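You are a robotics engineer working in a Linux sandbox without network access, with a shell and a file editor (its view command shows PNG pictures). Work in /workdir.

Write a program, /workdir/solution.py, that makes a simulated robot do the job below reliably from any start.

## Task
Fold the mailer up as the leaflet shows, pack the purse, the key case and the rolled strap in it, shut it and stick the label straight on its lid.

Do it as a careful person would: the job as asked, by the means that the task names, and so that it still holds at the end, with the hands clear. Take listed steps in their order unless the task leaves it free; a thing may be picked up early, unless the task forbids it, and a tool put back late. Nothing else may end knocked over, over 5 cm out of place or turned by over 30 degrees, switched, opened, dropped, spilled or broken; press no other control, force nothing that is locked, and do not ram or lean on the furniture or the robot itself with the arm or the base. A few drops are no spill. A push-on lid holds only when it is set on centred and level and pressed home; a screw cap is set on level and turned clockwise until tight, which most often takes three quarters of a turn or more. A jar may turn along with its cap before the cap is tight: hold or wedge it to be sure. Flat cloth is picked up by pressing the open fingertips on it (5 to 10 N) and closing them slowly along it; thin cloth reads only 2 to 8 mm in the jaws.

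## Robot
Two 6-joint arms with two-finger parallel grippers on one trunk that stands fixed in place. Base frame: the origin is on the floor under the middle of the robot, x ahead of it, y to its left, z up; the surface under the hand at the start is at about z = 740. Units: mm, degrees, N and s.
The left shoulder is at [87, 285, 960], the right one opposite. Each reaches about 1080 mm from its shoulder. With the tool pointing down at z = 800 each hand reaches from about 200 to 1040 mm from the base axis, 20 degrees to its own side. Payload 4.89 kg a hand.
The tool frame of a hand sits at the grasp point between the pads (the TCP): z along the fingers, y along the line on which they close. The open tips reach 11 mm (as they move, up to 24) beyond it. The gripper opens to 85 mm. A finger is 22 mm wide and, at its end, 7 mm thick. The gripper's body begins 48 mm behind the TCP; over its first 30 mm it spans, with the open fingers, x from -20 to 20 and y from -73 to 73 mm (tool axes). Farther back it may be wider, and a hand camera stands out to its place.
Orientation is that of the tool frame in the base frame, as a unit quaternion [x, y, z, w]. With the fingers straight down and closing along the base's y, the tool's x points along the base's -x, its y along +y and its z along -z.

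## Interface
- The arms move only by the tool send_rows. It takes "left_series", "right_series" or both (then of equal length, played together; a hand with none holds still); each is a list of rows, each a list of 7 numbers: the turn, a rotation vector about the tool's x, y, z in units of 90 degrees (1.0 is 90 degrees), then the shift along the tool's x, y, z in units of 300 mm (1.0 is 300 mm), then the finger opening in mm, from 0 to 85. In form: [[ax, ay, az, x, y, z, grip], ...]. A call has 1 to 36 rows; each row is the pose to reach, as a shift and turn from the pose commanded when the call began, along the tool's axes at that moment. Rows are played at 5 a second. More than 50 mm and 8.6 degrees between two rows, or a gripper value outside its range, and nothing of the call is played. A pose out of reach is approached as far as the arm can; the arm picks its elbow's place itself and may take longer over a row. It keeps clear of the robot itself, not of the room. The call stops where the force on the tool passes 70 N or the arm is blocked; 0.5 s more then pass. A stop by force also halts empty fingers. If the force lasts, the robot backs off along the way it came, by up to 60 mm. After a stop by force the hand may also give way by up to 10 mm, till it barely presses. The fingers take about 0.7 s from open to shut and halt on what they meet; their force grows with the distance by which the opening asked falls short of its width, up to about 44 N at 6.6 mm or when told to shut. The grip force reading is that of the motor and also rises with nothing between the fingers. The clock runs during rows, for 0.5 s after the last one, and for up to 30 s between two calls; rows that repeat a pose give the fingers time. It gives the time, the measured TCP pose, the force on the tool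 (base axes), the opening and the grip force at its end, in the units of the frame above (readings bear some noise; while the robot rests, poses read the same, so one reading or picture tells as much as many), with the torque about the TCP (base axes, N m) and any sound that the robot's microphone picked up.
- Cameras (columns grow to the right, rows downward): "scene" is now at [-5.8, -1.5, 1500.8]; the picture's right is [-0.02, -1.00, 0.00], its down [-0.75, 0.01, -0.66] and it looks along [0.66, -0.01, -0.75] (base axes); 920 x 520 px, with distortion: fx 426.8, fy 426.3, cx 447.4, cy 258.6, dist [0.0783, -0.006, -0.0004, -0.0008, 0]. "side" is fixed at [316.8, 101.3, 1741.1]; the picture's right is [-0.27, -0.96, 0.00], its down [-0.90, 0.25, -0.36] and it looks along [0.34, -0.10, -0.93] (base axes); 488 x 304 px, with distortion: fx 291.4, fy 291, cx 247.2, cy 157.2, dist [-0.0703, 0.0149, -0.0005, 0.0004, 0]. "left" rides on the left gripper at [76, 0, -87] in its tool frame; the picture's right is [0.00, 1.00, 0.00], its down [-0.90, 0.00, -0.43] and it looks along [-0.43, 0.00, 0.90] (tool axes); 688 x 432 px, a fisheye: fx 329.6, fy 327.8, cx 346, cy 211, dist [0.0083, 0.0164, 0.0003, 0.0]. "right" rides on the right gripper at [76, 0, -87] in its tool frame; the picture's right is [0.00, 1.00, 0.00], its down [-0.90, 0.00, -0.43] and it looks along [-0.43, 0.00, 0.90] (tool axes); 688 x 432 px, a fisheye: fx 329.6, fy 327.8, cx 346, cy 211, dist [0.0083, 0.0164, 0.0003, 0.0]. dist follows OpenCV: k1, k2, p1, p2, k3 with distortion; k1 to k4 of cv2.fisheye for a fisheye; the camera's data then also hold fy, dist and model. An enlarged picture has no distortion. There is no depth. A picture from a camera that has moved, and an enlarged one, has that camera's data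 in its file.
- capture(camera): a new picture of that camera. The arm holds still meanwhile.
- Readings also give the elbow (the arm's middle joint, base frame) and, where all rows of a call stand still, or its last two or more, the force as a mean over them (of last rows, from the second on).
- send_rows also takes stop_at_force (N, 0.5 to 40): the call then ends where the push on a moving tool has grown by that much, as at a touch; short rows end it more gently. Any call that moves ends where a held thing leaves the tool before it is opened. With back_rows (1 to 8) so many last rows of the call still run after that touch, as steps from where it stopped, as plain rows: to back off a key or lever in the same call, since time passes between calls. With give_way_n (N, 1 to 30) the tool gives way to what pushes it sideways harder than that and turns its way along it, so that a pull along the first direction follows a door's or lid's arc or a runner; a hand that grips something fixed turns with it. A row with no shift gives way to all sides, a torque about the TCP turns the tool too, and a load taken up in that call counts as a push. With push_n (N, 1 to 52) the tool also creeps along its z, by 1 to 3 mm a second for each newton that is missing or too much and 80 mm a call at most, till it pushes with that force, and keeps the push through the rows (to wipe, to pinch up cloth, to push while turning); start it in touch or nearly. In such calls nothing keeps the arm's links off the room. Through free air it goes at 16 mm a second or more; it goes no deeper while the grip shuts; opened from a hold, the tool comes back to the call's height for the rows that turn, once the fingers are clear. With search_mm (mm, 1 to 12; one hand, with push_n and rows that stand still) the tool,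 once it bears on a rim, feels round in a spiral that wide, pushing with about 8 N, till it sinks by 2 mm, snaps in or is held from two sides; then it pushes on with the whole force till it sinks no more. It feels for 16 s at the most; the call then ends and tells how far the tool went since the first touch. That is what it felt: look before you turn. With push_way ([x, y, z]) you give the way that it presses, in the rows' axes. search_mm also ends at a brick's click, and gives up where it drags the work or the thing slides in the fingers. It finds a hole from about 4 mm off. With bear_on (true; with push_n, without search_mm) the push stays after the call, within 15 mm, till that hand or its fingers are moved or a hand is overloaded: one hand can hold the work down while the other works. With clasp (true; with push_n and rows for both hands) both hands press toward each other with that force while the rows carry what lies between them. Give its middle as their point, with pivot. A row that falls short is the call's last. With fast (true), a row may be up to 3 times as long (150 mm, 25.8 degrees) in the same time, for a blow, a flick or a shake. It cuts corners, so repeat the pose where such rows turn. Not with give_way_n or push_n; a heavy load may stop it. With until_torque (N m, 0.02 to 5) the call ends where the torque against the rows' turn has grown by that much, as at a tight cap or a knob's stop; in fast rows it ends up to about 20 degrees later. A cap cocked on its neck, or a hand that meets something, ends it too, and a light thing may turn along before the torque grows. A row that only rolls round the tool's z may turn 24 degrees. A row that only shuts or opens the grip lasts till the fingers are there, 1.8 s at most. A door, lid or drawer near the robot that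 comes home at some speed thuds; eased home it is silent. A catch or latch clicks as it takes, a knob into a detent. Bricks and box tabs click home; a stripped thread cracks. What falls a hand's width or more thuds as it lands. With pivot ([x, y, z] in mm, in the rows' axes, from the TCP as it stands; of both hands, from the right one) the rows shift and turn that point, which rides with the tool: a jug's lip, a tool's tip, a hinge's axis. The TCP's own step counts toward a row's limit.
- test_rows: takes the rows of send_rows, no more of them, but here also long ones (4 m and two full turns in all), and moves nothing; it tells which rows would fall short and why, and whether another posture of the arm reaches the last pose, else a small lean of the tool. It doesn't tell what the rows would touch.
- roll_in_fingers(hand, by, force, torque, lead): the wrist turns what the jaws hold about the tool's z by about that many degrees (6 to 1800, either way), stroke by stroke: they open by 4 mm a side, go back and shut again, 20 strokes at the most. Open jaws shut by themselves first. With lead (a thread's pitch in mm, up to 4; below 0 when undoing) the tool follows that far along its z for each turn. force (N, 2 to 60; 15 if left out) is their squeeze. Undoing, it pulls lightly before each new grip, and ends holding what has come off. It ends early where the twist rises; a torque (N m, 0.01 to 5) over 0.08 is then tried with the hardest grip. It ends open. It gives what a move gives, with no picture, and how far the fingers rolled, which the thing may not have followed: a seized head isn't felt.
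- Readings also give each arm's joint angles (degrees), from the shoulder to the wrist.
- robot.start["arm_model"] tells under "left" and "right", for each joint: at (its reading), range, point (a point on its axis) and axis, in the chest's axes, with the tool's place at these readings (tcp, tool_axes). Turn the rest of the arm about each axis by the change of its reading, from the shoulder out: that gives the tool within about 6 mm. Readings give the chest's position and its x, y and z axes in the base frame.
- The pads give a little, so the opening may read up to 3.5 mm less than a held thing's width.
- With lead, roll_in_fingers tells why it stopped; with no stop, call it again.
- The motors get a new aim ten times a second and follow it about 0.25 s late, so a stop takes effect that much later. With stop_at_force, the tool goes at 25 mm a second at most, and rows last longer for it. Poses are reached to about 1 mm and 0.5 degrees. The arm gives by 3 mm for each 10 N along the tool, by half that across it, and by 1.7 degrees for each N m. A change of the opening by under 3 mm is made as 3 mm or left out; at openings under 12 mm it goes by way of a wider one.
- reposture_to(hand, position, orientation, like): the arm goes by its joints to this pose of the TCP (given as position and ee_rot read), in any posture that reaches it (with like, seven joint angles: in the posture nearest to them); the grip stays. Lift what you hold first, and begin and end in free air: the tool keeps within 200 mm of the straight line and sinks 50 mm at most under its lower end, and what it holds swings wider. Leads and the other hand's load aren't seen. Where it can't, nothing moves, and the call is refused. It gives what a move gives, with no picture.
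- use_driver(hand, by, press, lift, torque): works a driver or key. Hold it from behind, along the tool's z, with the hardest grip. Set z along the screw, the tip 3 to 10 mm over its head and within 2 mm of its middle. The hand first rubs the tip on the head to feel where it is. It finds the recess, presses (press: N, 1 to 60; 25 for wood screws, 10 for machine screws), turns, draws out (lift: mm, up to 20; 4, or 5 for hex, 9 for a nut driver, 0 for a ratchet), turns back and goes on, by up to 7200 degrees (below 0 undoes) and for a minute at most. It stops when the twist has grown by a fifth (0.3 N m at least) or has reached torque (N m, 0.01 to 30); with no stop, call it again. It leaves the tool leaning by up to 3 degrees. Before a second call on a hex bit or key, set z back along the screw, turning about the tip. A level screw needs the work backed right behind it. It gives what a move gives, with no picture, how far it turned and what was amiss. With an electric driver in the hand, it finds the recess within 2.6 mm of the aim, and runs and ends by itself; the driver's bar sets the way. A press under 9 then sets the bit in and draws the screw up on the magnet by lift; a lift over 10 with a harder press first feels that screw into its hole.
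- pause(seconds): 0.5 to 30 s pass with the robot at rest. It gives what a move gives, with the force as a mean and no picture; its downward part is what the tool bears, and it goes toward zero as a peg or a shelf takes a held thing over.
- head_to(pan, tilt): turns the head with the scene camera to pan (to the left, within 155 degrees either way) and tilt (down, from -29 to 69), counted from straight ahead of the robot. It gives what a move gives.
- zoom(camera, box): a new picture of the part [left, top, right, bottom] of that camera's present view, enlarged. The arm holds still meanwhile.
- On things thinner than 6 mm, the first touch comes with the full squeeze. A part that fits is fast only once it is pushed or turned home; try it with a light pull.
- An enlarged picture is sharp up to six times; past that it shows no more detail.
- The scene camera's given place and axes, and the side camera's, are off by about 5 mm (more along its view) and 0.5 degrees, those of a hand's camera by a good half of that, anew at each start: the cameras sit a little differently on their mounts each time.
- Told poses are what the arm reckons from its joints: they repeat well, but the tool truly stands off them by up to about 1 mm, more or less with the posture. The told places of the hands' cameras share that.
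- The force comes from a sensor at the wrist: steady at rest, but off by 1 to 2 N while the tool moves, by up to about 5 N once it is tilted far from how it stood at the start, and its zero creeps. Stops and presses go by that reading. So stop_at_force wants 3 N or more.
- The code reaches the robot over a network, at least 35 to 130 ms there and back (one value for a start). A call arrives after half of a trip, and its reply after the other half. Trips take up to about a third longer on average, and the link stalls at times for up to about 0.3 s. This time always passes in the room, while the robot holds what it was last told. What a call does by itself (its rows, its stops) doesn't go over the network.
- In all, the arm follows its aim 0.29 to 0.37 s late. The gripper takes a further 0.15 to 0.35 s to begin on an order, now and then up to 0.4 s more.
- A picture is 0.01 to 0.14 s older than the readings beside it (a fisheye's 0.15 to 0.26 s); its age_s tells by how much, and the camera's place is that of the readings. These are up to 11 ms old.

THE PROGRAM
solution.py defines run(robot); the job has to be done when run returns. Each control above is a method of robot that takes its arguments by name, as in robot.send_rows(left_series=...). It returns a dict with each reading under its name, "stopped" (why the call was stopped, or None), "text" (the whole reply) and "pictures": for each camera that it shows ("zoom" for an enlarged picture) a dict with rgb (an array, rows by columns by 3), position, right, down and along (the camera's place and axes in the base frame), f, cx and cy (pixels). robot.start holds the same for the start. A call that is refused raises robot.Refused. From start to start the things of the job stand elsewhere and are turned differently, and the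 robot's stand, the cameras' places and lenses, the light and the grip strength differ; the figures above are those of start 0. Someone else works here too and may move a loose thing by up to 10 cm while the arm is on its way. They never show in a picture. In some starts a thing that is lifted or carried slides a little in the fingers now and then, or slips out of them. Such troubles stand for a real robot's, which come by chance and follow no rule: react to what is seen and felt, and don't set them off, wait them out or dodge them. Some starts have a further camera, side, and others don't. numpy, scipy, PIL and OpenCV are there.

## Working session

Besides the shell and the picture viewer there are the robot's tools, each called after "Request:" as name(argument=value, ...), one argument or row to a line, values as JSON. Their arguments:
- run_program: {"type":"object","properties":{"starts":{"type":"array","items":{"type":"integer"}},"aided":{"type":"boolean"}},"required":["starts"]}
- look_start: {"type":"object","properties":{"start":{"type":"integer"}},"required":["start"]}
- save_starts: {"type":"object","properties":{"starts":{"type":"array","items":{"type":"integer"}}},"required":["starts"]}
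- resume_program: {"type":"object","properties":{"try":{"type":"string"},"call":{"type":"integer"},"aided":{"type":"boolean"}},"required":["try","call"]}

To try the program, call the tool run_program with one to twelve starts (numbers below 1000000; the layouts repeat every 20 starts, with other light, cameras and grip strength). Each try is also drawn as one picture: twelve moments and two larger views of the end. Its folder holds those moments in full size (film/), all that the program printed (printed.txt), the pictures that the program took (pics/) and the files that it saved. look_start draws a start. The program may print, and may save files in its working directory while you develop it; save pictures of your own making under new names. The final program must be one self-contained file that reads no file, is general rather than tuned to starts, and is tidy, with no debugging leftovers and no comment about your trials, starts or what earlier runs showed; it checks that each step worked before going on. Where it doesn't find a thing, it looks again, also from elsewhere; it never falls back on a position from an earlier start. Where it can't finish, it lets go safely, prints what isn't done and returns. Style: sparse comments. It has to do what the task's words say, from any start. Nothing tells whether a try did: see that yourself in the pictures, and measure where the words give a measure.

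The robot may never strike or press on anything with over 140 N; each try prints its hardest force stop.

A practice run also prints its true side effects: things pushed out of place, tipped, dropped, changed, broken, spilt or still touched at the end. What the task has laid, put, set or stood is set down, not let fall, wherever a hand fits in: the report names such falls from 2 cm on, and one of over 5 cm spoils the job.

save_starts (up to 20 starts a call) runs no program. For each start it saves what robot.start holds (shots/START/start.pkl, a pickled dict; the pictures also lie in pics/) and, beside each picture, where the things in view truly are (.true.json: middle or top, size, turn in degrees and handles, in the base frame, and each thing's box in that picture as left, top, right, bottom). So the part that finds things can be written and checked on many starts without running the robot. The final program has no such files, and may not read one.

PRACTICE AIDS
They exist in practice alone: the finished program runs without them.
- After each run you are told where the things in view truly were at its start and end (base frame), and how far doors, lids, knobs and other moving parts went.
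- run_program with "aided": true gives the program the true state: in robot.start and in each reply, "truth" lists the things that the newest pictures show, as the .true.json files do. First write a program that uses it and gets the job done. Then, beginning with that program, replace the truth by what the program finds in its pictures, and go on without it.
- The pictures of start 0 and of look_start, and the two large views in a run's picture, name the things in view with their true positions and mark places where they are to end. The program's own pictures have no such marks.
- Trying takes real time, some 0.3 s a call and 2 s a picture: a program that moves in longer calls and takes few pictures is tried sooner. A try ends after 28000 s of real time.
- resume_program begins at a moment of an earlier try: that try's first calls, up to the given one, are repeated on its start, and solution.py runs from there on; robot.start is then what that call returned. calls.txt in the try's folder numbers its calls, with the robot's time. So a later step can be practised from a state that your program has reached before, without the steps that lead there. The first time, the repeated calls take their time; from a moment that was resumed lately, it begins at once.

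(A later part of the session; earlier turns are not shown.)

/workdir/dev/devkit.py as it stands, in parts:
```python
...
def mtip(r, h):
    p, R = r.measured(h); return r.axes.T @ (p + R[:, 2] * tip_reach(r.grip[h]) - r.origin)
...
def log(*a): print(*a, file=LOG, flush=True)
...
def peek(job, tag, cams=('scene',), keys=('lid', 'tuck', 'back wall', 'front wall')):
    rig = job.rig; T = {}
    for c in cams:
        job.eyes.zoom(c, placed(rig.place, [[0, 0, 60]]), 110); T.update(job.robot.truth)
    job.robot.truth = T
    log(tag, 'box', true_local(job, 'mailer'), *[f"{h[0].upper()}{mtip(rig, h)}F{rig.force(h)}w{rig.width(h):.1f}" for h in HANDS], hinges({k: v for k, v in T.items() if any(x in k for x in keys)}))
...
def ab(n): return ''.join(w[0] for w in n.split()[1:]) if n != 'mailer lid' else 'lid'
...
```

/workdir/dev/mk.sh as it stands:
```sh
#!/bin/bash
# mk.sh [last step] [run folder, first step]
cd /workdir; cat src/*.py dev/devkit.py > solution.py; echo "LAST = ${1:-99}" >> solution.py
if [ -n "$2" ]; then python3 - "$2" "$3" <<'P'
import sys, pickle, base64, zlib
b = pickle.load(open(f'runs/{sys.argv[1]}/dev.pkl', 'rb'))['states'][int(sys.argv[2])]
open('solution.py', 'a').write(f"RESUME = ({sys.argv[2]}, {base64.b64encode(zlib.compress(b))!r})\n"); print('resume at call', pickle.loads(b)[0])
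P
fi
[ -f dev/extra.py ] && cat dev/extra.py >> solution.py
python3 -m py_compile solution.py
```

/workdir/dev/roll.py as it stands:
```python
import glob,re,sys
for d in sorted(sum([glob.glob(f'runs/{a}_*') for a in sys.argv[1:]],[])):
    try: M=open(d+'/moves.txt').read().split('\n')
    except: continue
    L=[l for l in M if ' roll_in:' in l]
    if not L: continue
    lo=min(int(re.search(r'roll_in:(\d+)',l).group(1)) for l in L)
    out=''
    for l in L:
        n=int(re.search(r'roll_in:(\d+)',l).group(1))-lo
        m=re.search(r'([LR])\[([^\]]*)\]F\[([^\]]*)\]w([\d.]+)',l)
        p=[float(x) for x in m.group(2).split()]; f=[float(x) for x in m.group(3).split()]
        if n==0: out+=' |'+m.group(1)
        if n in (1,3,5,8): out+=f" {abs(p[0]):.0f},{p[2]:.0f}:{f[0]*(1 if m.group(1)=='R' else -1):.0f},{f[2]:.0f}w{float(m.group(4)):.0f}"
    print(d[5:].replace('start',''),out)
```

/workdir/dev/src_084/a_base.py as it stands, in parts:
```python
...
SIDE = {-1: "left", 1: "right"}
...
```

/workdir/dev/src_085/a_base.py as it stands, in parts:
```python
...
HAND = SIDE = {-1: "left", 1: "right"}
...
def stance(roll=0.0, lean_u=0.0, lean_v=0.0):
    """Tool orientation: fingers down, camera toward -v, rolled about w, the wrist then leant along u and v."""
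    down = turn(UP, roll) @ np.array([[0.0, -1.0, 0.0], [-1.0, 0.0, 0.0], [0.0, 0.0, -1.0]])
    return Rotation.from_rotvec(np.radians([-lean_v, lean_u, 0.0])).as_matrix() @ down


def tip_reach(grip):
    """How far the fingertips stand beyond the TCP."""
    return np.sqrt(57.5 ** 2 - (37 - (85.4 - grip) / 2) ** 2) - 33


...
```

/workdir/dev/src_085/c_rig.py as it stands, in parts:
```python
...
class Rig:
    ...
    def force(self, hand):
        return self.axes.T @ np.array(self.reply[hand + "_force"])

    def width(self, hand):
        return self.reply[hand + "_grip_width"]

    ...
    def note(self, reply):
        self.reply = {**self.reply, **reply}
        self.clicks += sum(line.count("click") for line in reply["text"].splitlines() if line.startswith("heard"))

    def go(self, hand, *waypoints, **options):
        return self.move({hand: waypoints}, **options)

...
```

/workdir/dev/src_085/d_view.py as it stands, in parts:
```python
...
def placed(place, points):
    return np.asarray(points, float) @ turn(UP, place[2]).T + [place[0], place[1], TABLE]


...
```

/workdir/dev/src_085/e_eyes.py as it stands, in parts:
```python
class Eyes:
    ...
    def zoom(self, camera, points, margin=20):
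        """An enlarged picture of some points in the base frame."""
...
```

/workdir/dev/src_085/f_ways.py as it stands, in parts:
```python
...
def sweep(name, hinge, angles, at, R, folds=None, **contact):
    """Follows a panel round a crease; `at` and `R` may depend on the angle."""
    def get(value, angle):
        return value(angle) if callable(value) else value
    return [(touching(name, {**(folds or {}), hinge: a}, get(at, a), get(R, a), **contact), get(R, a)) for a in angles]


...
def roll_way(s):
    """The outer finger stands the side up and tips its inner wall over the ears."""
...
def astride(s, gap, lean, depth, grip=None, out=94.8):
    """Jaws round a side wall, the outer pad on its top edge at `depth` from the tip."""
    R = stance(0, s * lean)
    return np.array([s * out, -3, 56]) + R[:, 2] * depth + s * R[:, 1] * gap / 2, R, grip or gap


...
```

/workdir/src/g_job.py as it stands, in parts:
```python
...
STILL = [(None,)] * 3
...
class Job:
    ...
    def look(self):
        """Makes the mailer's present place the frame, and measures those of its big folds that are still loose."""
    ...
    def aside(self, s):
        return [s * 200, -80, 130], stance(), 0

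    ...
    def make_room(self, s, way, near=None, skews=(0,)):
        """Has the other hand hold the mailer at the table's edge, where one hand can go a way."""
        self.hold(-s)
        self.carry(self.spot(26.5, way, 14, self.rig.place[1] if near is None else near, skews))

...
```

```bash
cd /workdir && sed -n 283,320p src/g_job.py; ls runs/087_start394011 runs/087_start394011/pics | head -120; tail -40 runs/087_start394011/log.txt; grep -n roll_in runs/087_start394011/moves.txt
```

```text
    def raise_side(self, s):
        # Where the table is near, the wrist clears its own shoulder only close to the middle.
        near = s * max(s * self.rig.place[1], 425 - self.edge[0])
        self.make_room(s, raise_way(s), near)
        self.rig.go(HAND[s], *raise_way(s), self.aside(s))
        self.folds[SIDE[s] + " outer"] = 38
        self.look()
        check(self.folds[SIDE[s] + " outer"] > 31, "the side hasn't stayed up")

    def roll_in(self, s):
        rig, hand = self.rig, HAND[s]
        self.make_room(s, roll_way(s))
        rig.go(hand, *roll_way(s))
        rig.go(hand, astride(s, 44, -3, 10, out=97), astride(s, 36, -7, 22, out=96), astride(s, 26, -12, 32),
               astride(s, 17.5, -14, 35), (None,), step=5, swing=3)
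        rig.go(hand, astride(s, 13, 0, 30), astride(s, 13, 0, 24), astride(s, 9.5, 0, 24, 7), *STILL[1:],
               step=5, swing=3)
        rig.go(hand, astride(s, 9.5, 0, 53, 7), step=3)
        rig.go(hand, astride(s, 9.5, 0, 46, 7), astride(s, 9.5, 0, 46, 24), (None,), astride(s, 9.5, 0, -25, 24))
        rig.go(hand, ([s * 86, 0, 75], stance(), 0), ([s * 86, 0, 61],), (None,))
        rig.go(hand, *STILL * 10, push_n=20, push_way=-UP)
        rig.go(hand, (rig.tip(hand) + UP * 40,), self.aside(s))
        check(rig.clicks, "the tabs haven't clicked home")
        side = [name for name in ERECT if name.startswith(SIDE[s])]
        self.folds.update(dict.fromkeys(["front", *side], 90))
        self.locked.update(["front", *side])
        self.look()
        rig.clicks = 0

    def set_back(self):
        self.hold(self.holder or 1)
        self.carry(self.spot(max(70, 500 - self.edge[0]), wing_way(-1) + wing_way(1), 45, 10))
        self.release()
        self.find_all(self.places)

    # ------------------------------------------------------------ packing

runs/087_start394011:
calls.txt
dev.pkl
film
film.png
log.txt
moves.txt
pics
printed.txt
solution.py

runs/087_start394011/pics:
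000_left.json
000_left.png
000_right.json
000_right.png
000_scene.json
000_scene.png
000_side.json
000_side.png
003_scene.json
003_scene.png
004_scene.json
004_scene.png
005_zoom.json
005_zoom.png
008_zoom.json
008_zoom.png
011_zoom.json
011_zoom.png
016_zoom.json
016_zoom.png
019_zoom.json
019_zoom.png
023_scene.json
023_scene.png
024_zoom.json
024_zoom.png
027_scene.json
027_scene.png
028_zoom.json
028_zoom.png
029_scene.json
029_scene.png
030_scene.json
030_scene.png
031_scene.json
031_scene.png
032_scene.json
032_scene.png
033_scene.json
033_scene.png
035_zoom.json
035_zoom.png
042_zoom.json
042_zoom.png
056_zoom.json
056_zoom.png
067_zoom.json
067_zoom.png
079_zoom.json
079_zoom.png
081_zoom.json
081_zoom.png
085_zoom.json
085_zoom.png
088_zoom.json
088_zoom.png
090_zoom.json
090_zoom.png
094_zoom.json
094_zoom.png
097_zoom.json
097_zoom.png
101_zoom.json
101_zoom.png
105_zoom.json
105_zoom.png
107_zoom.json
107_zoom.png
109_zoom.json
109_zoom.png
112_zoom.json
112_zoom.png
115_zoom.json
115_zoom.png
119_zoom.json
119_zoom.png
136_scene.json
136_scene.png
137_zoom.json
137_zoom.png
138_scene.json
138_scene.png
139_scene.json
139_scene.png
140_scene.json
140_scene.png
141_scene.json
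141_scene.png
142_scene.json
142_scene.png
144_zoom.json
144_zoom.png
157_scene.json
157_scene.png
158_zoom.json
158_zoom.png
159_zoom.json
159_zoom.png
160_scene.json
160_scene.png
161_scene.json
161_scene.png
162_scene.json
162_scene.png
163_scene.json
163_scene.png
164_scene.json
164_scene.png
== 5 fold in the right back ear call 68 t180
  look#70 carry [512.4 115.5 -90.1] err[-0.5  1.4 -0.1] sh0.54 f~89 b~84  | bw=83 fw=90 lbe=-14 lfe=-10 rfe=82
  look#73 expect [512.2 115.8 -90.1] err[-0.8  1.2 -0.1] sh0.59 f~89 b~80  | bw=80 fw=90 lbe=-14 lfe=-10 rfe=82
  angle right back ear 86
== 6 fold in the left front ear call 73 t194
  look#76 hold [512.3 115.8 -90.2] err[-0.8  1.3 -0.2] sh0.74 f~86 b~80  | lfe=-10 rfe=82
  look#79 expect [513.4 115.3 -90.2] err[-0.3  1.4 -0.2] sh0.56 f~89 b~80  | bw=79 fw=90 lfe=83 rbe=86 rfe=82
  angle left front ear 84
== 7 fold in the left back ear call 79 t215
  look#82 expect [513.3 115.  -90.1] err[-1.   1.3 -0.1] sh0.60 f~89 b~79  | bw=79 fw=90 lfe=83 rbe=86 rfe=82
  angle left back ear 86
== 8 stand the back wall upright call 82 t226
  look#84 stand_back [513.2 115.  -90.1] err[-1.   1.2 -0.1] sh0.60 f~89 b~84  | bw=83 fw=90 lfe=83 rbe=86 rfe=82
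== 9 raise the left side call 84 t233
  look#86 carry [512.   60.  -90.1] err[-1.   1.  -0.1] sh0.64 f~89 b~83  | bw=82 fw=90 lfe=83 rbe=86 rfe=82
  look#88 raise_side [512.4  59.8 -90.1] err[-0.8  1.4 -0.1] sh0.62 f~89 b~83 l~37  | bw=82 fw=90 lfe=85 rbe=86 rfe=82
== 10 raise the right side call 88 t245
  look#91 hold [512.6  59.9 -90. ] err[-0.9  1.6 -0. ] sh0.81 f~86 b~82 l~37  | lfe=83 low=37 rfe=82
  look#94 raise_side [514.2  60.9 -90.3] err[-0.9  1.2 -0.3] sh0.58 f~89 b~82 l~35 r~37  | bw=81 fw=90 lbe=86 lfe=84 low=36 rfe=84
== 11 roll in the right side call 94 t266
Trying to roll in the right side: the tabs haven't clicked home
  look#110 find_all [514.3  60.4 -90.1] err[-0.4  1.3 -0.1] sh0.69 f~86 b~85 l~36 r~46  | lbe=86 lfe=83 low=36
  look#117 hold [514.1  60.3 -90.1] err[-0.3  1.1 -0.1] sh0.69 f~86 b~85 l~36 r~46  | bw=85 fw=86 lbe=86 lfe=83 low=36
    #120 > stopped in row 12 (right hand): the force on the tool passed its limit at 70 N (the readin
Trying to roll in the right side: stopped in row 12 (right hand): the force on the tool passed its limit at 70 N (the readings are from after the stop); the commanded pose is now the measured one
    #122 > stopped in row 1 (right hand): the force on the tool changed by as much as was asked; the 
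  look#131 find_all [516.6  76.  -89.8] err[-1.   1.6  0.2] sh0.72 f~83 b~87 l~35 r~37  | lbe=86 lfe=83 low=35
  look#138 hold [516.4  75.9 -89.8] err[-0.9  1.4  0.2] sh0.72 f~83 b~87 l~35 r~37  | bw=86 fw=83 lbe=86 lfe=83 low=35
  look#141 carry [516.2  77.2 -89.9] err[-1.2  2.2  0.1] sh0.52 f~89 b~86 l~34 r~38  | bw=85 fw=90 lbe=86 lfe=84 low=35 rfe=85
  look#143 carry [511.3  76.1 -90.4] err[-1.1  1.3 -0.4] sh0.50 f~89 b~85 l~33 r~38  | bw=85 fw=90 lbe=86 lfe=84 low=35 rfe=85
    #147 > stopped in row 10 (right hand): the force on the tool passed its limit at 74 N (the readin
Trying to roll in the right side: stopped in row 10 (right hand): the force on the tool passed its limit at 74 N (the readings are from after the stop); the commanded pose is now the measured one
    #149 > stopped in row 1 (right hand): the force on the tool changed by as much as was asked; the 
  look#158 find_all [516.4  89.3 -89.8] err[-0.3  1.4  0.2] sh0.71 f~85 b~86 l~34 r~30  | lbe=86 lfe=83 low=34
  look#165 hold [516.4  89.3 -89.8] err[-0.3  1.4  0.2] sh0.69 f~85 b~86 l~34 r~30  | bw=87 fw=86 lbe=86 lfe=83 low=34
  look#168 carry [514.1  88.4 -90.1] err[-1.4  2.1 -0.1] sh0.50 f~89 b~85 l~33 r~30  | bw=85 fw=90 lbe=86 lfe=84 low=34 rfe=84
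    #170 > stopped in row 12 (right hand): the force on the tool passed its limit at 70 N (the readin
Trying to roll in the right side: stopped in row 12 (right hand): the force on the tool passed its limit at 70 N (the readings are from after the stop); the commanded pose is now the measured one
    #172 > stopped in row 1 (right hand): the force on the tool changed by as much as was asked; the 
GAVE UP
57:#95 t272 roll_in:1021 R[79. -6. 56.]F[0.7 0.1 3.1]w55.3
58:#96 t276 roll_in:1022 R[92. -3. 24.]F[-3.7 -0.6  9.6]w20.3
59:#97 t278 roll_in:1024 R[90. -3. 31.]F[ 2.9  0.7 -0.1]w9.1
60:#98 t281 roll_in:1026 R[90. -2. 10.]F[ 5.8 -0.5 15.9]w9.1
61:#99 t283 roll_in:1027 R[90. -3. 81.]F[ 0.3 -0.3 -0.8]w23.9
62:#100 t285 roll_in:1028 R[86. -0. 62.]F[-0.5 -0.2  0.6]w0.0
63:#101 t292 roll_in:1029 R[84. -0. 58.]F[-2.8 -2.3 19.2]w0.0
64:#102 t293 roll_in:1030 R[201. -80. 128.]F[-0.9 -0.   0. ]w0.0
73:#119 t322 roll_in:1021 R[80. -7. 55.]F[0.3 0.1 1.2]w55.7
74:#120 t325 roll_in:1022 R[95. -4. 45.]F[ 4.  -1.6  6.7]w20.3
87:#144 t364 roll_in:1021 R[80. -4. 56.]F[-0.4  0.1  1.5]w55.3
88:#145 t367 roll_in:1022 R[100.  -1.  36.]F[21.5 -5.4 41. ]w22.8
89:#146 t370 roll_in:1024 R[98.  0. 38.]F[23.2  2.  14.8]w21.3
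90:#147 t373 roll_in:1026 R[99.  1. 37.]F[ 3.4 -3.1  5.2]w21.3
102:#169 t407 roll_in:1021 R[80. -5. 57.]F[-0.5 -0.2  1.1]w54.7
103:#170 t410 roll_in:1022 R[91. -2. 48.]F[ 3.8 -0.5  5.7]w18.4
```

```bash
cd /workdir && cat > dev/extra.py <<'E'

def pk(job, tag, s=1):
    rig = job.rig
    job.eyes.zoom('scene', placed(rig.place, [[s * 40, 0, 25]]), 90); T = dict(job.robot.truth)
    h = HAND[s]
    log(tag, f"{mtip(rig, h)}F{rig.force(h)}w{rig.width(h):.1f} c{rig.clicks}", ' '.join(f"{ab(n)}={t['now']:.1f}" for n, t in sorted(T.items()) if 'now' in t and (SIDE[-s] not in n) and 'lid' not in n and 'tuck' not in n and 'wing' not in n))
def setaim(self, hand, way):
    rig = self.rig; rig.note(self.robot.start)
    tip, R, g = way; rig.grip[hand] = g; Rb = rig.axes @ R
    rig.aim[hand] = (rig.origin + rig.axes @ tip - Rb[:, 2] * tip_reach(g), Rb)
def roll_in(self, s):
    rig, hand = self.rig, HAND[s]
    setaim(self, hand, astride(s, 9.5, 0, 53, 7))
    pk(self, 'after stroke')
    for g in (7, 7, 8, 8):
        rig.go(hand, astride(s, 9.5, 0, 50, 7), astride(s, 13, 0, 50), *STILL, step=3)
        pk(self, ' opened')
        rig.go(hand, astride(s, 13, 0, 24), step=5)
        pk(self, ' up')
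        rig.go(hand, astride(s, 9.5, 0, 24, g), *STILL)
        pk(self, ' pinched')
        rig.go(hand, astride(s, 9.5, 0, 53, g), step=3)
        pk(self, f'stroke {g}')
        if rig.clicks: break
Job.roll_in = roll_in
E
dev/mk.sh 11 087_start394011 11
```

```text
resume at call 94
```

Request:
resume_program(
  try="087_start394011",
  call=98,
  aided=true,
)

```text
start 394011: the program ran to its end; ended at 316 s after 33 calls; force stops 0; side effects: parcel front is still touched; parcel right side is still touched; parcel right inner is still touched; picture: runs/094_start394011/film.png
truly, at the start (base frame, mm): mailer middle [639.0, 181.0, 741.0], turned -127.0 degrees; purse middle [747.0, 443.0, 758.0], turned 96.0 degrees; mailer inside top [642.0, 179.0, 743.0], turned -127.0 degrees; key case middle [662.0, 443.0, 758.0], turned 85.0 degrees; rolled strap middle [577.0, 444.0, 759.0], turned -90.0 degrees; label middle [596.0, -219.0, 815.0], turned -103.0 degrees; order board middle [662.0, 443.0, 744.0], turned 90.0 degrees; mailer right inner wall middle [530.0, 35.0, 741.0], turned to 0.0 degrees (shut 90.0, open 0.0); label feeder middle [655.0, -232.0, 777.0], turned -103.0 degrees; mailer right wall top middle [548.0, 59.0, 741.0], turned to 0.0 degrees (shut 90.0, open 0.0); mailer right back ear middle [635.0, 42.0, 741.0], turned to 0.0 degrees (shut 90.0, open 0.0); mailer left front ear middle [642.0, 320.0, 741.0], turned to -0.0 degrees (shut 90.0, open 0.0); mailer right outer wall middle [566.0, 84.0, 741.0], turned to -0.0 degrees (shut 90.0, open 0.0); mailer right lid wing middle [708.0, 2.0, 741.0], turned to 0.0 degrees (shut 90.0, open 0.0); mailer front wall middle [574.0, 229.0, 741.0], turned to 0.0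 degrees (shut 90.0, open 0.0); mailer right front ear middle [506.0, 138.0, 741.0], turned to -0.0 degrees (shut 90.0, open 0.0)
truly, at the end (base frame, mm): mailer middle [513.0, 61.0, 741.0], turned -90.0 degrees; purse middle [747.0, 443.0, 758.0], turned 96.0 degrees; mailer inside top [517.0, 61.0, 743.0], turned -90.0 degrees; key case middle [662.0, 443.0, 758.0], turned 85.0 degrees; rolled strap middle [577.0, 444.0, 759.0], turned -90.0 degrees; label middle [596.0, -219.0, 815.0], turned -103.0 degrees; mailer right inner wall middle [513.0, -26.0, 772.0], turned to 115.4 degrees (shut 90.0, open 0.0); mailer right outer wall middle [513.0, -32.0, 769.0], turned to 90.3 degrees (shut 90.0, open 0.0); mailer right wall top middle [513.0, -29.0, 798.0], turned to 64.4 degrees (shut 90.0, open 0.0); mailer right front ear middle [482.0, -29.0, 768.0], turned to 89.7 degrees (shut 90.0, open 0.0); mailer left front ear middle [482.0, 153.0, 768.0], turned to 84.5 degrees (shut 90.0, open 0.0); mailer front wall middle [459.0, 61.0, 769.0], turned to 89.8 degrees (shut 90.0, open 0.0); mailer left outer wall middle [512.0, 177.0, 758.0], turned to 36.0 degrees (shut 90.0, open 0.0); mailer left back ear middle [547.0, 153.0, 771.0], turned to 85.6 degrees (shut 90.0, open 0.0); mailer left wall top middle [512.0, 202.0, 776.0], turned to 1.2 degrees (shut 90.0, open 0.0); mailer right lid wing middle [582.0, -41.0, 849.0], turned to 0.1 degrees (shut 90.0, open 0.0)
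truly, parts that move: mailer right inner wall turns from 90 (shut) to 0 (open) degrees: 0 at the start, 0 to 118.9 on the way, 115.4 at the end; mailer right wall top turns from 90 (shut) to 0 (open) degrees: 0 at the start, 0 to 71.5 on the way, 64.4 at the end; mailer right back ear turns from 90 (shut) to 0 (open) degrees: 0 at the start, 0 to 90 on the way, 89.8 at the end; mailer left front ear turns from 90 (shut) to 0 (open) degrees: -0 at the start, -0 to 87 on the way, 84.5 at the end; mailer right outer wall turns from 90 (shut) to 0 (open) degrees: -0 at the start, -0 to 90.4 on the way, 90.3 at the end; mailer right lid wing turns from 90 (shut) to 0 (open) degrees: 0 at the start, 0 to 0.1 on the way, 0.1 at the end; mailer front wall turns from 90 (shut) to 0 (open) degrees: 0 at the start, 0 to 91.6 on the way, 89.8 at the end; mailer right front ear turns from 90 (shut) to 0 (open) degrees: -0 at the start, -0 to 90 on the way, 89.7 at the end
```

```bash
cd /workdir && cat runs/094_*/log.txt
```

```text
== 11 roll in the right side call 94 t266
after stroke [89.9 -2.3 10.2]F[ 5.8 -0.5 15.9]w9.1 c0 fw=89.8 rbe=89.8 rfe=89.8 riw=108.6 row=90.3 rwt=71.5
 opened [88.4 -3.5  7.8]F[ 3.  -0.7  3.9]w13.7 c0 fw=89.8 rbe=89.4 rfe=89.5 riw=107.3 row=89.6 rwt=67.5
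 up [89.1 -4.1 30.4]F[ 3.2  0.2 -4.7]w14.1 c0 fw=91.6 rbe=89.4 rfe=89.5 riw=110.8 row=89.7 rwt=61.6
 pinched [90.5 -3.9 30.2]F[ 2.4  0.2 -0.1]w10.1 c0 fw=91.6 rbe=89.8 rfe=89.7 riw=116.7 row=90.3 rwt=62.1
stroke 7 [89.9 -2.6  8.1]F[ 5.3  0.1 11.4]w9.7 c0 fw=89.7 rbe=89.8 rfe=89.8 riw=112.7 row=90.3 rwt=67.3
 opened [87.8 -3.1  7.1]F[2.9 0.1 1.9]w14.1 c0 fw=89.8 rbe=89.5 rfe=89.5 riw=109.3 row=89.7 rwt=65.3
 up [88.8 -3.6 30.1]F[ 3.4  0.4 -4.4]w14.1 c0 fw=91.6 rbe=89.5 rfe=89.5 riw=111.8 row=89.7 rwt=60.8
 pinched [90.6 -3.9 29.8]F[ 3.3  0.7 -0.1]w10.8 c0 fw=91.6 rbe=89.8 rfe=89.7 riw=117.1 row=90.3 rwt=61.5
stroke 7 [89.9 -2.4  8. ]F[ 4.9  0.2 10.4]w9.1 c0 fw=89.8 rbe=89.7 rfe=89.6 riw=113.3 row=90.1 rwt=66.6
 opened [88.2 -3.3  6.9]F[2.6 0.5 0.9]w13.7 c0 fw=89.8 rbe=89.5 rfe=89.5 riw=111.8 row=89.8 rwt=63.0
 up [89.  -3.6 30.1]F[ 3.   0.5 -4.1]w13.7 c0 fw=91.6 rbe=89.5 rfe=89.5 riw=114.0 row=89.8 rwt=58.8
 pinched [89.9 -3.9 30.3]F[ 3.5  0.4 -0.2]w10.8 c0 fw=91.6 rbe=89.8 rfe=89.8 riw=118.4 row=90.3 rwt=59.3
stroke 8 [89.8 -2.6  7.3]F[ 4.1 -0.2  8.2]w9.1 c0 fw=89.8 rbe=89.7 rfe=89.7 riw=114.9 row=90.2 rwt=64.9
 opened [88.2 -3.2  6.6]F[1.7 0.3 2.3]w13.7 c0 fw=89.8 rbe=89.5 rfe=89.5 riw=111.1 row=89.8 rwt=63.6
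 up [88.6 -3.6 30.3]F[ 2.6  0.2 -4.2]w14.1 c0 fw=91.6 rbe=89.5 rfe=89.5 riw=113.6 row=89.8 rwt=58.7
 pinched [90.5 -3.8 30.9]F[ 1.8  0.  -4.2]w10.4 c0 fw=91.6 rbe=89.9 rfe=89.9 riw=118.9 row=90.4 rwt=59.1
stroke 8 [90.  -2.9  6.7]F[3.3 0.1 7.1]w9.1 c0 fw=89.8 rbe=89.8 rfe=89.7 riw=115.4 row=90.3 rwt=64.4
```

```bash
cd /workdir && python3 - <<'P'
s=open('dev/extra.py').read()
s=s[:s.index('def roll_in')]
open('dev/helpers.py','w').write(s)
open('dev/extra.py','w').write(s+'''
def roll_in(self, s):
    rig, hand = self.rig, HAND[s]
    self.make_room(s, roll_way(s))
    rig.go(hand, *roll_way(s))
    rig.go(hand, astride(s, 44, -3, 10, out=97), astride(s, 36, -7, 22, out=96), astride(s, 26, -12, 32),
           astride(s, 17.5, -14, 35), (None,), step=5, swing=3)
    pk(self, 'tucked', s)
    def at(depth, grip, gap=17.5, off=8.0): return astride(s, gap, -np.degrees(np.arcsin(off / depth)), depth, grip)
    rig.go(hand, at(35, 14), *STILL); pk(self, 'squeezed', s)
    for d in (39, 43, 47, 51, 54):
        rig.go(hand, at(d, 14), step=3, swing=2); pk(self, f'depth {d}', s)
Job.roll_in = roll_in
''')
P
sed -i "s/\[\[s \* 40, 0, 25\]\]), 90)/[[s * 30, 10, 25]]), 100)/" dev/extra.py dev/helpers.py; dev/mk.sh 11 087_start394011 11
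```

```text
resume at call 94
```

Request:
resume_program(
  try="087_start394011",
  call=94,
  aided=true,
)

```text
start 394011: the program ran to its end; ended at 284 s after 16 calls; force stops 0; side effects: parcel is still touched; parcel front is still touched; parcel right inner is still touched; parcel right side is still touched; picture: runs/095_start394011/film.png
truly, at the start (base frame, mm): mailer middle [639.0, 181.0, 741.0], turned -127.0 degrees; purse middle [747.0, 443.0, 758.0], turned 96.0 degrees; mailer inside top [642.0, 179.0, 743.0], turned -127.0 degrees; key case middle [662.0, 443.0, 758.0], turned 85.0 degrees; rolled strap middle [577.0, 444.0, 759.0], turned -90.0 degrees; label middle [596.0, -219.0, 815.0], turned -103.0 degrees; order board middle [662.0, 443.0, 744.0], turned 90.0 degrees; mailer right inner wall middle [530.0, 35.0, 741.0], turned to 0.0 degrees (shut 90.0, open 0.0); label feeder middle [655.0, -232.0, 777.0], turned -103.0 degrees; mailer right wall top middle [548.0, 59.0, 741.0], turned to 0.0 degrees (shut 90.0, open 0.0); mailer right back ear middle [635.0, 42.0, 741.0], turned to 0.0 degrees (shut 90.0, open 0.0); mailer left front ear middle [642.0, 320.0, 741.0], turned to -0.0 degrees (shut 90.0, open 0.0); mailer right outer wall middle [566.0, 84.0, 741.0], turned to -0.0 degrees (shut 90.0, open 0.0); mailer right lid wing middle [708.0, 2.0, 741.0], turned to 0.0 degrees (shut 90.0, open 0.0); mailer front wall middle [574.0, 229.0, 741.0], turned to 0.0 degrees (shut 90.0, open 0.0); mailer right front ear middle [506.0, 138.0, 741.0], turned to -0.0 degrees (shut 90.0, open 0.0)
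truly, at the end (base frame, mm): mailer middle [513.0, 60.0, 741.0], turned -90.0 degrees; purse middle [747.0, 443.0, 758.0], turned 96.0 degrees; mailer inside top [517.0, 60.0, 743.0], turned -90.0 degrees; key case middle [662.0, 443.0, 758.0], turned 85.0 degrees; rolled strap middle [577.0, 444.0, 759.0], turned -90.0 degrees; label middle [596.0, -219.0, 815.0], turned -103.0 degrees; mailer right outer wall middle [513.0, -33.0, 769.0], turned to 90.4 degrees (shut 90.0, open 0.0); mailer right inner wall middle [513.0, -27.0, 772.0], turned to 111.4 degrees (shut 90.0, open 0.0); mailer right wall top middle [513.0, -29.0, 798.0], turned to 68.6 degrees (shut 90.0, open 0.0); mailer right front ear middle [482.0, -30.0, 768.0], turned to 90.0 degrees (shut 90.0, open 0.0); mailer left front ear middle [482.0, 152.0, 768.0], turned to 84.5 degrees (shut 90.0, open 0.0); mailer front wall middle [459.0, 60.0, 769.0], turned to 89.8 degrees (shut 90.0, open 0.0); mailer left outer wall middle [513.0, 176.0, 758.0], turned to 36.3 degrees (shut 90.0, open 0.0); mailer left back ear middle [547.0, 152.0, 770.0], turned to 85.8 degrees (shut 90.0, open 0.0); mailer left wall top middle [513.0, 201.0, 776.0], turned to 1.3 degrees (shut 90.0, open 0.0); mailer right lid wing middle [580.0, -42.0, 849.0], turned to 0.1 degrees (shut 90.0, open 0.0)
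truly, parts that move: mailer right inner wall turns from 90 (shut) to 0 (open) degrees: 0 at the start, 0 to 111.5 on the way, 111.4 at the end; mailer right wall top turns from 90 (shut) to 0 (open) degrees: 0 at the start, 0 to 69.8 on the way, 68.6 at the end; mailer right back ear turns from 90 (shut) to 0 (open) degrees: 0 at the start, 0 to 90 on the way, 90 at the end; mailer left front ear turns from 90 (shut) to 0 (open) degrees: -0 at the start, -0 to 84.5 on the way, 84.5 at the end; mailer right outer wall turns from 90 (shut) to 0 (open) degrees: -0 at the start, -0 to 90.4 on the way, 90.4 at the end; mailer right lid wing turns from 90 (shut) to 0 (open) degrees: 0 at the start, 0 to 0.1 on the way, 0.1 at the end; mailer front wall turns from 90 (shut) to 0 (open) degrees: 0 at the start, 0 to 89.8 on the way, 89.8 at the end; mailer right front ear turns from 90 (shut) to 0 (open) degrees: -0 at the start, -0 to 90 on the way, 90 at the end
```

```bash
cd /workdir && cat $(ls -d runs/* | tail -1)/log.txt
```

```text
== 11 roll in the right side call 94 t266
tucked [92.9 -2.7 23.7]F[-1.8 -0.9  8.2]w19.2 c0 fw=89.8 rbe=90.0 rfe=90.0 riw=105.4 row=90.4 rwt=69.6
squeezed [94.1 -2.9 23.7]F[1.3 1.4 8. ]w16.0 c0 fw=89.8 rbe=90.0 rfe=90.0 riw=111.5 row=90.4 rwt=68.4
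depth 39 [94.1 -2.5 20.3]F[ 1.  -1.2  9.5]w16.0 c0 fw=89.8 rbe=90.0 rfe=90.0 riw=111.0 row=90.4 rwt=69.0
depth 43 [93.6 -2.7 15.4]F[0.3 1.3 8.5]w16.0 c0 fw=89.8 rbe=90.0 rfe=90.0 riw=110.3 row=90.4 rwt=69.7
depth 47 [93.5 -3.1 10.8]F[ 0.9 -1.   6.7]w15.6 c0 fw=89.8 rbe=90.0 rfe=90.0 riw=110.2 row=90.4 rwt=69.8
    #106 > stopped in row 2 (right hand): the held thing left the tool; the commanded pose is now the
depth 51 [93.7 -2.7  6.1]F[ 1.7 -1.1  4.7]w14.4 c0 fw=89.8 rbe=90.0 rfe=90.0 riw=111.0 row=90.4 rwt=69.0
depth 54 [93.6 -2.3  4. ]F[1.8 1.1 6.7]w14.4 c0 fw=89.8 rbe=90.0 rfe=90.0 riw=111.4 row=90.4 rwt=68.6
```

```bash
cd /workdir && cat dev/helpers.py > dev/extra.py && cat >> dev/extra.py <<'E'
def roll_in(self, s):
    rig, hand = self.rig, HAND[s]
    self.make_room(s, roll_way(s))
    rig.go(hand, *roll_way(s))
    rig.go(hand, astride(s, 44, -3, 10, out=97), astride(s, 36, -7, 22, out=96), astride(s, 26, -12, 32),
           astride(s, 17.5, -14, 35), (None,), step=5, swing=3)
    def at(depth, grip, gap=17.5, off=8.0): return astride(s, gap, -np.degrees(np.arcsin(off / depth)), depth, grip)
    rig.go(hand, at(35, 12), *STILL); pk(self, 'squeezed', s)
    for d in (39, 43, 47, 51):
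        rig.go(hand, at(d, 12), step=3, swing=2); pk(self, f'depth {d}', s)
Job.roll_in = roll_in
E
dev/mk.sh 11 087_start394011 11
```

```text
resume at call 94
```

Request:
resume_program(
  try="087_start394011",
  call=94,
  aided=true,
)

```text
start 394011: the program ran to its end; ended at 282 s after 12 calls; force stops 0; side effects: parcel front is still touched; parcel right side is still touched; parcel right inner is still touched; picture: runs/096_start394011/film.png
truly, at the start (base frame, mm): mailer middle [639.0, 181.0, 741.0], turned -127.0 degrees; purse middle [747.0, 443.0, 758.0], turned 96.0 degrees; mailer inside top [642.0, 179.0, 743.0], turned -127.0 degrees; key case middle [662.0, 443.0, 758.0], turned 85.0 degrees; rolled strap middle [577.0, 444.0, 759.0], turned -90.0 degrees; label middle [596.0, -219.0, 815.0], turned -103.0 degrees; order board middle [662.0, 443.0, 744.0], turned 90.0 degrees; mailer right inner wall middle [530.0, 35.0, 741.0], turned to 0.0 degrees (shut 90.0, open 0.0); label feeder middle [655.0, -232.0, 777.0], turned -103.0 degrees; mailer right wall top middle [548.0, 59.0, 741.0], turned to 0.0 degrees (shut 90.0, open 0.0); mailer right back ear middle [635.0, 42.0, 741.0], turned to 0.0 degrees (shut 90.0, open 0.0); mailer left front ear middle [642.0, 320.0, 741.0], turned to -0.0 degrees (shut 90.0, open 0.0); mailer right outer wall middle [566.0, 84.0, 741.0], turned to -0.0 degrees (shut 90.0, open 0.0); mailer right lid wing middle [708.0, 2.0, 741.0], turned to 0.0 degrees (shut 90.0, open 0.0); mailer front wall middle [574.0, 229.0, 741.0], turned to 0.0 degrees (shut 90.0, open 0.0); mailer right front ear middle [506.0, 138.0, 741.0], turned to -0.0 degrees (shut 90.0, open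 0.0)
truly, at the end (base frame, mm): mailer middle [513.0, 60.0, 741.0], turned -90.0 degrees; purse middle [747.0, 443.0, 758.0], turned 96.0 degrees; mailer inside top [517.0, 60.0, 743.0], turned -90.0 degrees; key case middle [662.0, 443.0, 758.0], turned 85.0 degrees; rolled strap middle [577.0, 444.0, 759.0], turned -90.0 degrees; label middle [596.0, -219.0, 815.0], turned -103.0 degrees; mailer right inner wall middle [513.0, -26.0, 771.0], turned to 106.6 degrees (shut 90.0, open 0.0); mailer right outer wall middle [513.0, -33.0, 769.0], turned to 90.4 degrees (shut 90.0, open 0.0); mailer right wall top middle [513.0, -29.0, 797.0], turned to 73.6 degrees (shut 90.0, open 0.0); mailer right front ear middle [483.0, -30.0, 768.0], turned to 90.0 degrees (shut 90.0, open 0.0); mailer left front ear middle [482.0, 152.0, 768.0], turned to 84.5 degrees (shut 90.0, open 0.0); mailer front wall middle [459.0, 60.0, 769.0], turned to 89.8 degrees (shut 90.0, open 0.0); mailer left outer wall middle [512.0, 176.0, 758.0], turned to 36.3 degrees (shut 90.0, open 0.0); mailer left back ear middle [546.0, 152.0, 770.0], turned to 85.8 degrees (shut 90.0, open 0.0); mailer right lid wing middle [580.0, -41.0, 849.0], turned to 0.1 degrees (shut 90.0, open 0.0); mailer left wall top middle [512.0, 201.0, 776.0], turned to 1.3 degrees (shut 90.0, open 0.0)
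truly, parts that move: mailer right inner wall turns from 90 (shut) to 0 (open) degrees: 0 at the start, 0 to 109.5 on the way, 106.6 at the end; mailer right wall top turns from 90 (shut) to 0 (open) degrees: 0 at the start, 0 to 73.6 on the way, 73.6 at the end; mailer right back ear turns from 90 (shut) to 0 (open) degrees: 0 at the start, 0 to 90.2 on the way, 90.1 at the end; mailer left front ear turns from 90 (shut) to 0 (open) degrees: -0 at the start, -0 to 84.5 on the way, 84.5 at the end; mailer right outer wall turns from 90 (shut) to 0 (open) degrees: -0 at the start, -0 to 90.5 on the way, 90.4 at the end; mailer right lid wing turns from 90 (shut) to 0 (open) degrees: 0 at the start, 0 to 0.1 on the way, 0.1 at the end; mailer front wall turns from 90 (shut) to 0 (open) degrees: 0 at the start, 0 to 89.8 on the way, 89.8 at the end; mailer right front ear turns from 90 (shut) to 0 (open) degrees: -0 at the start, -0 to 90 on the way, 90 at the end
```

```bash
cd /workdir && cat $(ls -d runs/* | tail -1)/log.txt
```

```text
== 11 roll in the right side call 94 t266
squeezed [93.6 -2.7 25.6]F[ 2.   0.6 14.4]w15.2 c0 fw=89.8 rbe=90.1 rfe=90.0 riw=109.5 row=90.4 rwt=70.6
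depth 39 [93.8 -2.3 22.6]F[ 2.5 -0.4 14.8]w15.6 c0 fw=89.8 rbe=90.1 rfe=90.0 riw=109.2 row=90.5 rwt=70.9
depth 43 [93.3 -2.3 18.1]F[ 2.  -0.1 15.5]w16.0 c0 fw=89.8 rbe=90.1 rfe=90.0 riw=107.4 row=90.5 rwt=72.7
depth 47 [93.  -2.3 15.1]F[ 2.2 -0.2 15.9]w15.6 c0 fw=89.8 rbe=90.1 rfe=90.0 riw=107.0 row=90.5 rwt=73.2
depth 51 [92.8 -2.1 10.1]F[ 2.4  0.2 13.3]w14.8 c0 fw=89.8 rbe=90.1 rfe=90.0 riw=106.6 row=90.4 rwt=73.6
```

```bash
cd /workdir && cat dev/helpers.py > dev/extra.py && cat >> dev/extra.py <<'E'
def stand(self, s, end):
    R = stance(0, 25 * s)
    way = sweep(SIDE[s] + " wing", "back", np.r_[min(self.folds["back"], 85) - 15:end:6, end], (s * 114, 180), R)
    out = way[0][0] + [s * 55, 0, 10]
    self.rig.go(HAND[s], ([s * 175, 20, 125], R), (out,), *way, (None,), (None,), *way[-3::-2], (out,), ([s * 175, 20, 125],), self.aside(s))
    self.look()
def roll_in(self, s):
    rig, hand = self.rig, HAND[s]
    self.make_room(s, roll_way(s))
    stand(self, s, 92)
    rig.go(hand, *roll_way(s))
    rig.go(hand, astride(s, 44, -3, 10, out=97), astride(s, 36, -7, 22, out=96), astride(s, 26, -12, 32),
           astride(s, 17.5, -14, 35), (None,), step=5, swing=3)
    pk(self, 'tucked', s)
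    def at(depth, grip, gap=17.5, off=8.0): return astride(s, gap, -np.degrees(np.arcsin(off / depth)), depth, grip)
    rig.go(hand, at(35, 12), *STILL); pk(self, 'squeezed', s)
    for d in (39, 43, 47, 51):
        rig.go(hand, at(d, 12), step=3, swing=2); pk(self, f'depth {d}', s)
    peek(self, 'end', ('left',), ('wall', 'ear'))
Job.roll_in = roll_in
E
dev/mk.sh 11 087_start394011 11
```

```text
resume at call 94
```

Request:
resume_program(
  try="087_start394011",
  call=94,
  aided=true,
)

```text
start 394011: the program ran to its end; ended at 291 s after 16 calls; force stops 0; side effects: parcel front is still touched; parcel right side is still touched; parcel right inner is still touched; picture: runs/097_start394011/film.png
truly, at the start (base frame, mm): mailer middle [639.0, 181.0, 741.0], turned -127.0 degrees; purse middle [747.0, 443.0, 758.0], turned 96.0 degrees; mailer inside top [642.0, 179.0, 743.0], turned -127.0 degrees; key case middle [662.0, 443.0, 758.0], turned 85.0 degrees; rolled strap middle [577.0, 444.0, 759.0], turned -90.0 degrees; label middle [596.0, -219.0, 815.0], turned -103.0 degrees; order board middle [662.0, 443.0, 744.0], turned 90.0 degrees; mailer right inner wall middle [530.0, 35.0, 741.0], turned to 0.0 degrees (shut 90.0, open 0.0); label feeder middle [655.0, -232.0, 777.0], turned -103.0 degrees; mailer right wall top middle [548.0, 59.0, 741.0], turned to 0.0 degrees (shut 90.0, open 0.0); mailer right back ear middle [635.0, 42.0, 741.0], turned to 0.0 degrees (shut 90.0, open 0.0); mailer left front ear middle [642.0, 320.0, 741.0], turned to -0.0 degrees (shut 90.0, open 0.0); mailer right outer wall middle [566.0, 84.0, 741.0], turned to -0.0 degrees (shut 90.0, open 0.0); mailer right lid wing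 middle [708.0, 2.0, 741.0], turned to 0.0 degrees (shut 90.0, open 0.0); mailer front wall middle [574.0, 229.0, 741.0], turned to 0.0 degrees (shut 90.0, open 0.0); mailer right front ear middle [506.0, 138.0, 741.0], turned to -0.0 degrees (shut 90.0, open 0.0)
truly, at the end (base frame, mm): mailer middle [513.0, 59.0, 741.0], turned -90.0 degrees; purse middle [747.0, 443.0, 758.0], turned 96.0 degrees; mailer inside top [517.0, 59.0, 743.0], turned -90.0 degrees; key case middle [662.0, 443.0, 758.0], turned 85.0 degrees; rolled strap middle [577.0, 444.0, 759.0], turned -90.0 degrees; label middle [596.0, -219.0, 815.0], turned -103.0 degrees; mailer right wall top middle [513.0, -30.0, 797.0], turned to 72.3 degrees (shut 90.0, open 0.0); mailer right inner wall middle [513.0, -23.0, 772.0], turned to 98.8 degrees (shut 90.0, open 0.0); mailer right outer wall middle [513.0, -34.0, 769.0], turned to 90.6 degrees (shut 90.0, open 0.0); mailer right front ear middle [483.0, -29.0, 768.0], turned to 93.3 degrees (shut 90.0, open 0.0); mailer left front ear middle [482.0, 152.0, 768.0], turned to 84.1 degrees (shut 90.0, open 0.0); mailer front wall middle [459.0, 59.0, 769.0], turned to 89.5 degrees (shut 90.0, open 0.0); mailer left outer wall middle [513.0, 175.0, 758.0], turned to 36.2 degrees (shut 90.0, open 0.0); mailer right lid wing middle [573.0, -43.0, 850.0], turned to 0.5 degrees (shut 90.0, open 0.0); mailer left back ear middle [545.0, 151.0, 769.0], turned to 85.8 degrees (shut 90.0, open 0.0); mailer back wall middle [569.0, 59.0, 769.0], turned to 86.4 degrees (shut 90.0, open 0.0)
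truly, parts that move: mailer right inner wall turns from 90 (shut) to 0 (open) degrees: 0 at the start, 0 to 98.8 on the way, 98.8 at the end; mailer right wall top turns from 90 (shut) to 0 (open) degrees: 0 at the start, 0 to 98.3 on the way, 72.3 at the end; mailer right back ear turns from 90 (shut) to 0 (open) degrees: 0 at the start, 0 to 93.4 on the way, 92.9 at the end; mailer left front ear turns from 90 (shut) to 0 (open) degrees: -0 at the start, -0 to 84.4 on the way, 84.1 at the end; mailer right outer wall turns from 90 (shut) to 0 (open) degrees: -0 at the start, -0 to 90.6 on the way, 90.6 at the end; mailer right lid wing turns from 90 (shut) to 0 (open) degrees: 0 at the start, 0 to 0.5 on the way, 0.5 at the end; mailer front wall turns from 90 (shut) to 0 (open) degrees: 0 at the start, 0 to 89.8 on the way, 89.5 at the end; mailer right front ear turns from 90 (shut) to 0 (open) degrees: -0 at the start, -0 to 93.9 on the way, 93.3 at the end
```

```bash
cd /workdir && cat $(ls -d runs/* | tail -1)/log.txt
```

```text
== 11 roll in the right side call 94 t266
  look#96 stand [514.1  60.9 -90.2] err[-0.9  1.1 -0.2] sh0.58 f~89 b~88 l~35 r~37  | bw=87 fw=90 lbe=86 lfe=84 low=36
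tucked [87.9 -2.5 28.5]F[-9.1 -2.6 17.9]w25.3 c0 fw=89.7 rbe=91.5 rfe=90.6 riw=59.6 row=90.5 rwt=98.3
squeezed [90.1 -2.6 28.9]F[-2.7 -3.5 21.5]w21.7 c0 fw=89.6 rbe=91.5 rfe=91.4 riw=84.1 row=90.5 rwt=81.1
depth 39 [91.1 -2.6 29. ]F[ 0.  -5.4 31.7]w19.2 c0 fw=89.6 rbe=91.8 rfe=91.9 riw=93.6 row=90.5 rwt=75.2
depth 43 [90.6 -2.5 28.3]F[-1.1 -7.2 36.3]w18.8 c0 fw=89.6 rbe=91.8 rfe=91.9 riw=93.6 row=90.5 rwt=75.2
depth 47 [90.4 -1.8 24.8]F[ 0.1 -5.9 39.3]w19.9 c0 fw=89.5 rbe=93.4 rfe=93.9 riw=93.8 row=90.6 rwt=75.0
depth 51 [90.5 -1.2 20.3]F[ 2.4 -3.6 36.3]w19.9 c0 fw=89.5 rbe=92.9 rfe=93.3 riw=98.8 row=90.6 rwt=72.3
end box [ 1.9 -1.1  1.   0.2  0. ] L[-43.4 -55.2  22. ]F[1.3 1.9 1. ]w2.9 R[90.5 -1.2 20.3]F[ 2.4 -3.6 36.3]w19.9 fw=90 lbe=86 lfe=84 low=36 rbe=93 rfe=93 riw=99 row=91 rwt=72
```

```bash
cd /workdir; python3 dev/roll.py 080 081 084 087 | cut -c1-170; for d in runs/08[0147]_*; do echo -n "${d:5:3}${d:14} "; grep -A1 -E "raise_side.*r~|roll_in" $d/log.txt | grep -o -E "(raise_side|roll_in).* b~[0-9]+" | grep -o "b~[0-9]*" | tr '\n' ' '; echo; done | column -c 160
```

```text
080_11018  |R 93,25:-4,12w22 90,32:-0,-0w9 90,12:2,23w9 86,61:-0,0w0 |L 90,27:-8,17w23 91,32:-2,0w9 90,7:1,12w9 86,61:-0,1w0
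080_12019  |R 93,24:-0,8w19 90,31:4,-4w9 90,9:5,13w9 85,61:-0,-0w0 |L 88,27:-10,18w26 90,30:-0,-3w9 90,5:1,5w10 86,61:0,1w0
080_20001  |R 90,28:-8,16w23 90,31:1,-0w9 90,14:3,23w9 86,61:1,0w0 |L 89,28:-12,18w25 91,31:-1,-3w10 91,11:1,16w9 87,62:0,1w0
080_42008  |R 90,26:-10,14w23 90,32:0,-0w9 90,9:1,9w9 |R 94,22:-1,-0w18 89,33:-0,-0w10 89,10:1,11w10 86,63:-1,0w0 |L 91,25:-7,12w22 90,31:-3,-0w9 90,8:-2,11w9 87,61:0,-0w
080_5010  |R 94,23:-3,8w18 91,31:-1,-2w9 91,11:2,20w9 87,60:-0,0w0 |L 89,28:-10,19w23 90,32:-0,1w9 91,11:2,18w9 86,61:-1,0w0
080_53012  |R 94,23:-2,9w19 91,31:1,-0w10 91,8:3,13w9 86,60:-0,-0w0 |L 88,27:-11,17w26 91,32:1,0w9 91,7:1,10w9 87,61:-0,1w0
080_7013  |R 93,26:-3,12w20 91,31:3,-4w9 90,13:3,20w10 87,62:0,0w0 |L 92,28:-7,18w21 90,32:0,0w10 90,13:0,22w10 86,61:0,1w0
081_108009  |R 95,20:-0,-0w18 91,32:2,-1w10 91,7:5,9w9 86,61:1,-0w0 |L 93,26:-0,19w15 90,31:-2,-1w10 90,9:0,16w9 86,60:1,0w0
081_11018  |R 93,25:-4,12w21 90,32:0,-0w10 90,7:1,10w9 86,61:-0,-0w0 |L 89,27:-12,18w26 90,32:0,0w10 91,7:2,11w9 86,61:0,0w0
081_119016  |R 93,25:-4,14w19 90,32:0,0w10 90,7:3,11w9 86,61:-0,-0w0 |L 89,27:-11,18w25 90,31:1,-5w10 90,8:2,10w9 86,62:-0,-1w0
081_31007  |R 94,23:1,9w20 90,31:3,-0w10 90,6:5,5w10 86,61:0,0w0 |L 89,26:-10,14w26 90,31:2,-4w10 90,9:2,13w9 86,61:0,0w0
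081_64002  |R 93,23:-4,8w20 90,31:1,-2w9 90,7:2,8w9 |R 94,20:-4,2w18 90,31:-3,1w10 89,8:-1,13w9 87,60:-1,2w0 |L 89,27:-10,19w24 90,30:1,-4w9 90,8:2,11w9 86,60:-1,0w0
081_75003  |R 90,27:-6,17w22 90,32:3,-3w9 89,11:5,20w9 85,61:0,1w0 |L 88,27:-12,17w26 90,30:-2,-0w10 90,12:-1,20w9 87,61:1,-0w0
081_86005  |R 93,25:-3,12w20 90,31:1,-4w9 90,9:2,12w9 86,61:1,1w0 |L 89,27:-12,16w26 91,30:1,-4w9 90,8:3,12w9 87,61:0,0w0
081_97006  |R 94,23:-3,10w20 91,31:3,-2w10 90,9:3,12w10 86,61:-0,1w0 |L 89,28:-10,16w24 90,32:0,-4w10 90,10:1,11w9 87,63:0,-0w0
084_141008  |R 90,27:-10,15w25 91,32:1,-3w10 90,7:2,7w9 85,56:-1,20w0 |L 89,27:-10,15w26 89,30:-2,-3w12 90,6:0,8w9 85,57:1,22w0
084_163019  |R 91,27:-6,18w20 89,31:0,0w9 90,10:-1,16w9 85,57:-0,20w0 |L 89,28:-10,18w25 90,31:2,0w9 90,14:4,23w9 85,56:-1,19w0
084_174000  |R 89,28:-7,17w24 90,31:3,-3w10 90,9:4,12w10 84,55:1,20w0 |L 89,27:-14,14w26 90,31:-3,-4w10 89,10:-0,16w9 86,57:-1,21w0
084_185004  |R 90,27:-11,14w24 90,32:1,-3w9 90,8:2,11w9 85,56:-0,19w0 |L 89,27:-12,16w26 91,31:-1,-4w10 90,8:1,11w9 86,56:-1,20w0
084_196011  |R 90,27:-10,13w25 90,32:1,-3w10 91,8:2,9w9 85,57:2,20w0 |L 88,27:-9,13w27 90,31:2,-2w10 90,8:3,10w9 85,56:0,19w0
084_207014  |R 93,25:-5,12w19 90,32:1,-0w10 90,11:2,16w10 85,56:-0,20w0 |L 92,26:-6,13w20 90,32:1,-1w10 90,10:2,14w10 85,56:-1,21w0
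084_218017  |R 90,28:-9,19w23 91,31:2,-2w9 90,15:3,28w10 85,56:-1,20w0 |L 93,24:-3,15w18 91,32:-4,1w10 90,10:-1,18w10 86,58:-1,20w0
084_64002  |R 94,20:1,1w18 90,31:1,0w10 90,8:2,11w10 85,56:-1,21w0 |L 89,27:-9,16w24 90,32:1,-1w9 89,12:3,16w10 84,57:-0,20w0
087_394011  |R 92,24:-4,10w20 90,31:3,-0w9 90,10:6,16w9 84,58:-3,19w0 |R 95,45:4,7w20 |R 100,36:22,41w23 98,38:23,15w21 99,37:3,5w21 |R 91,48:4,6w18
087_405014  |R 95,19:1,-0w17 90,32:2,-0w10 90,8:5,10w9 85,56:0,19w0bash: column: command not found
```

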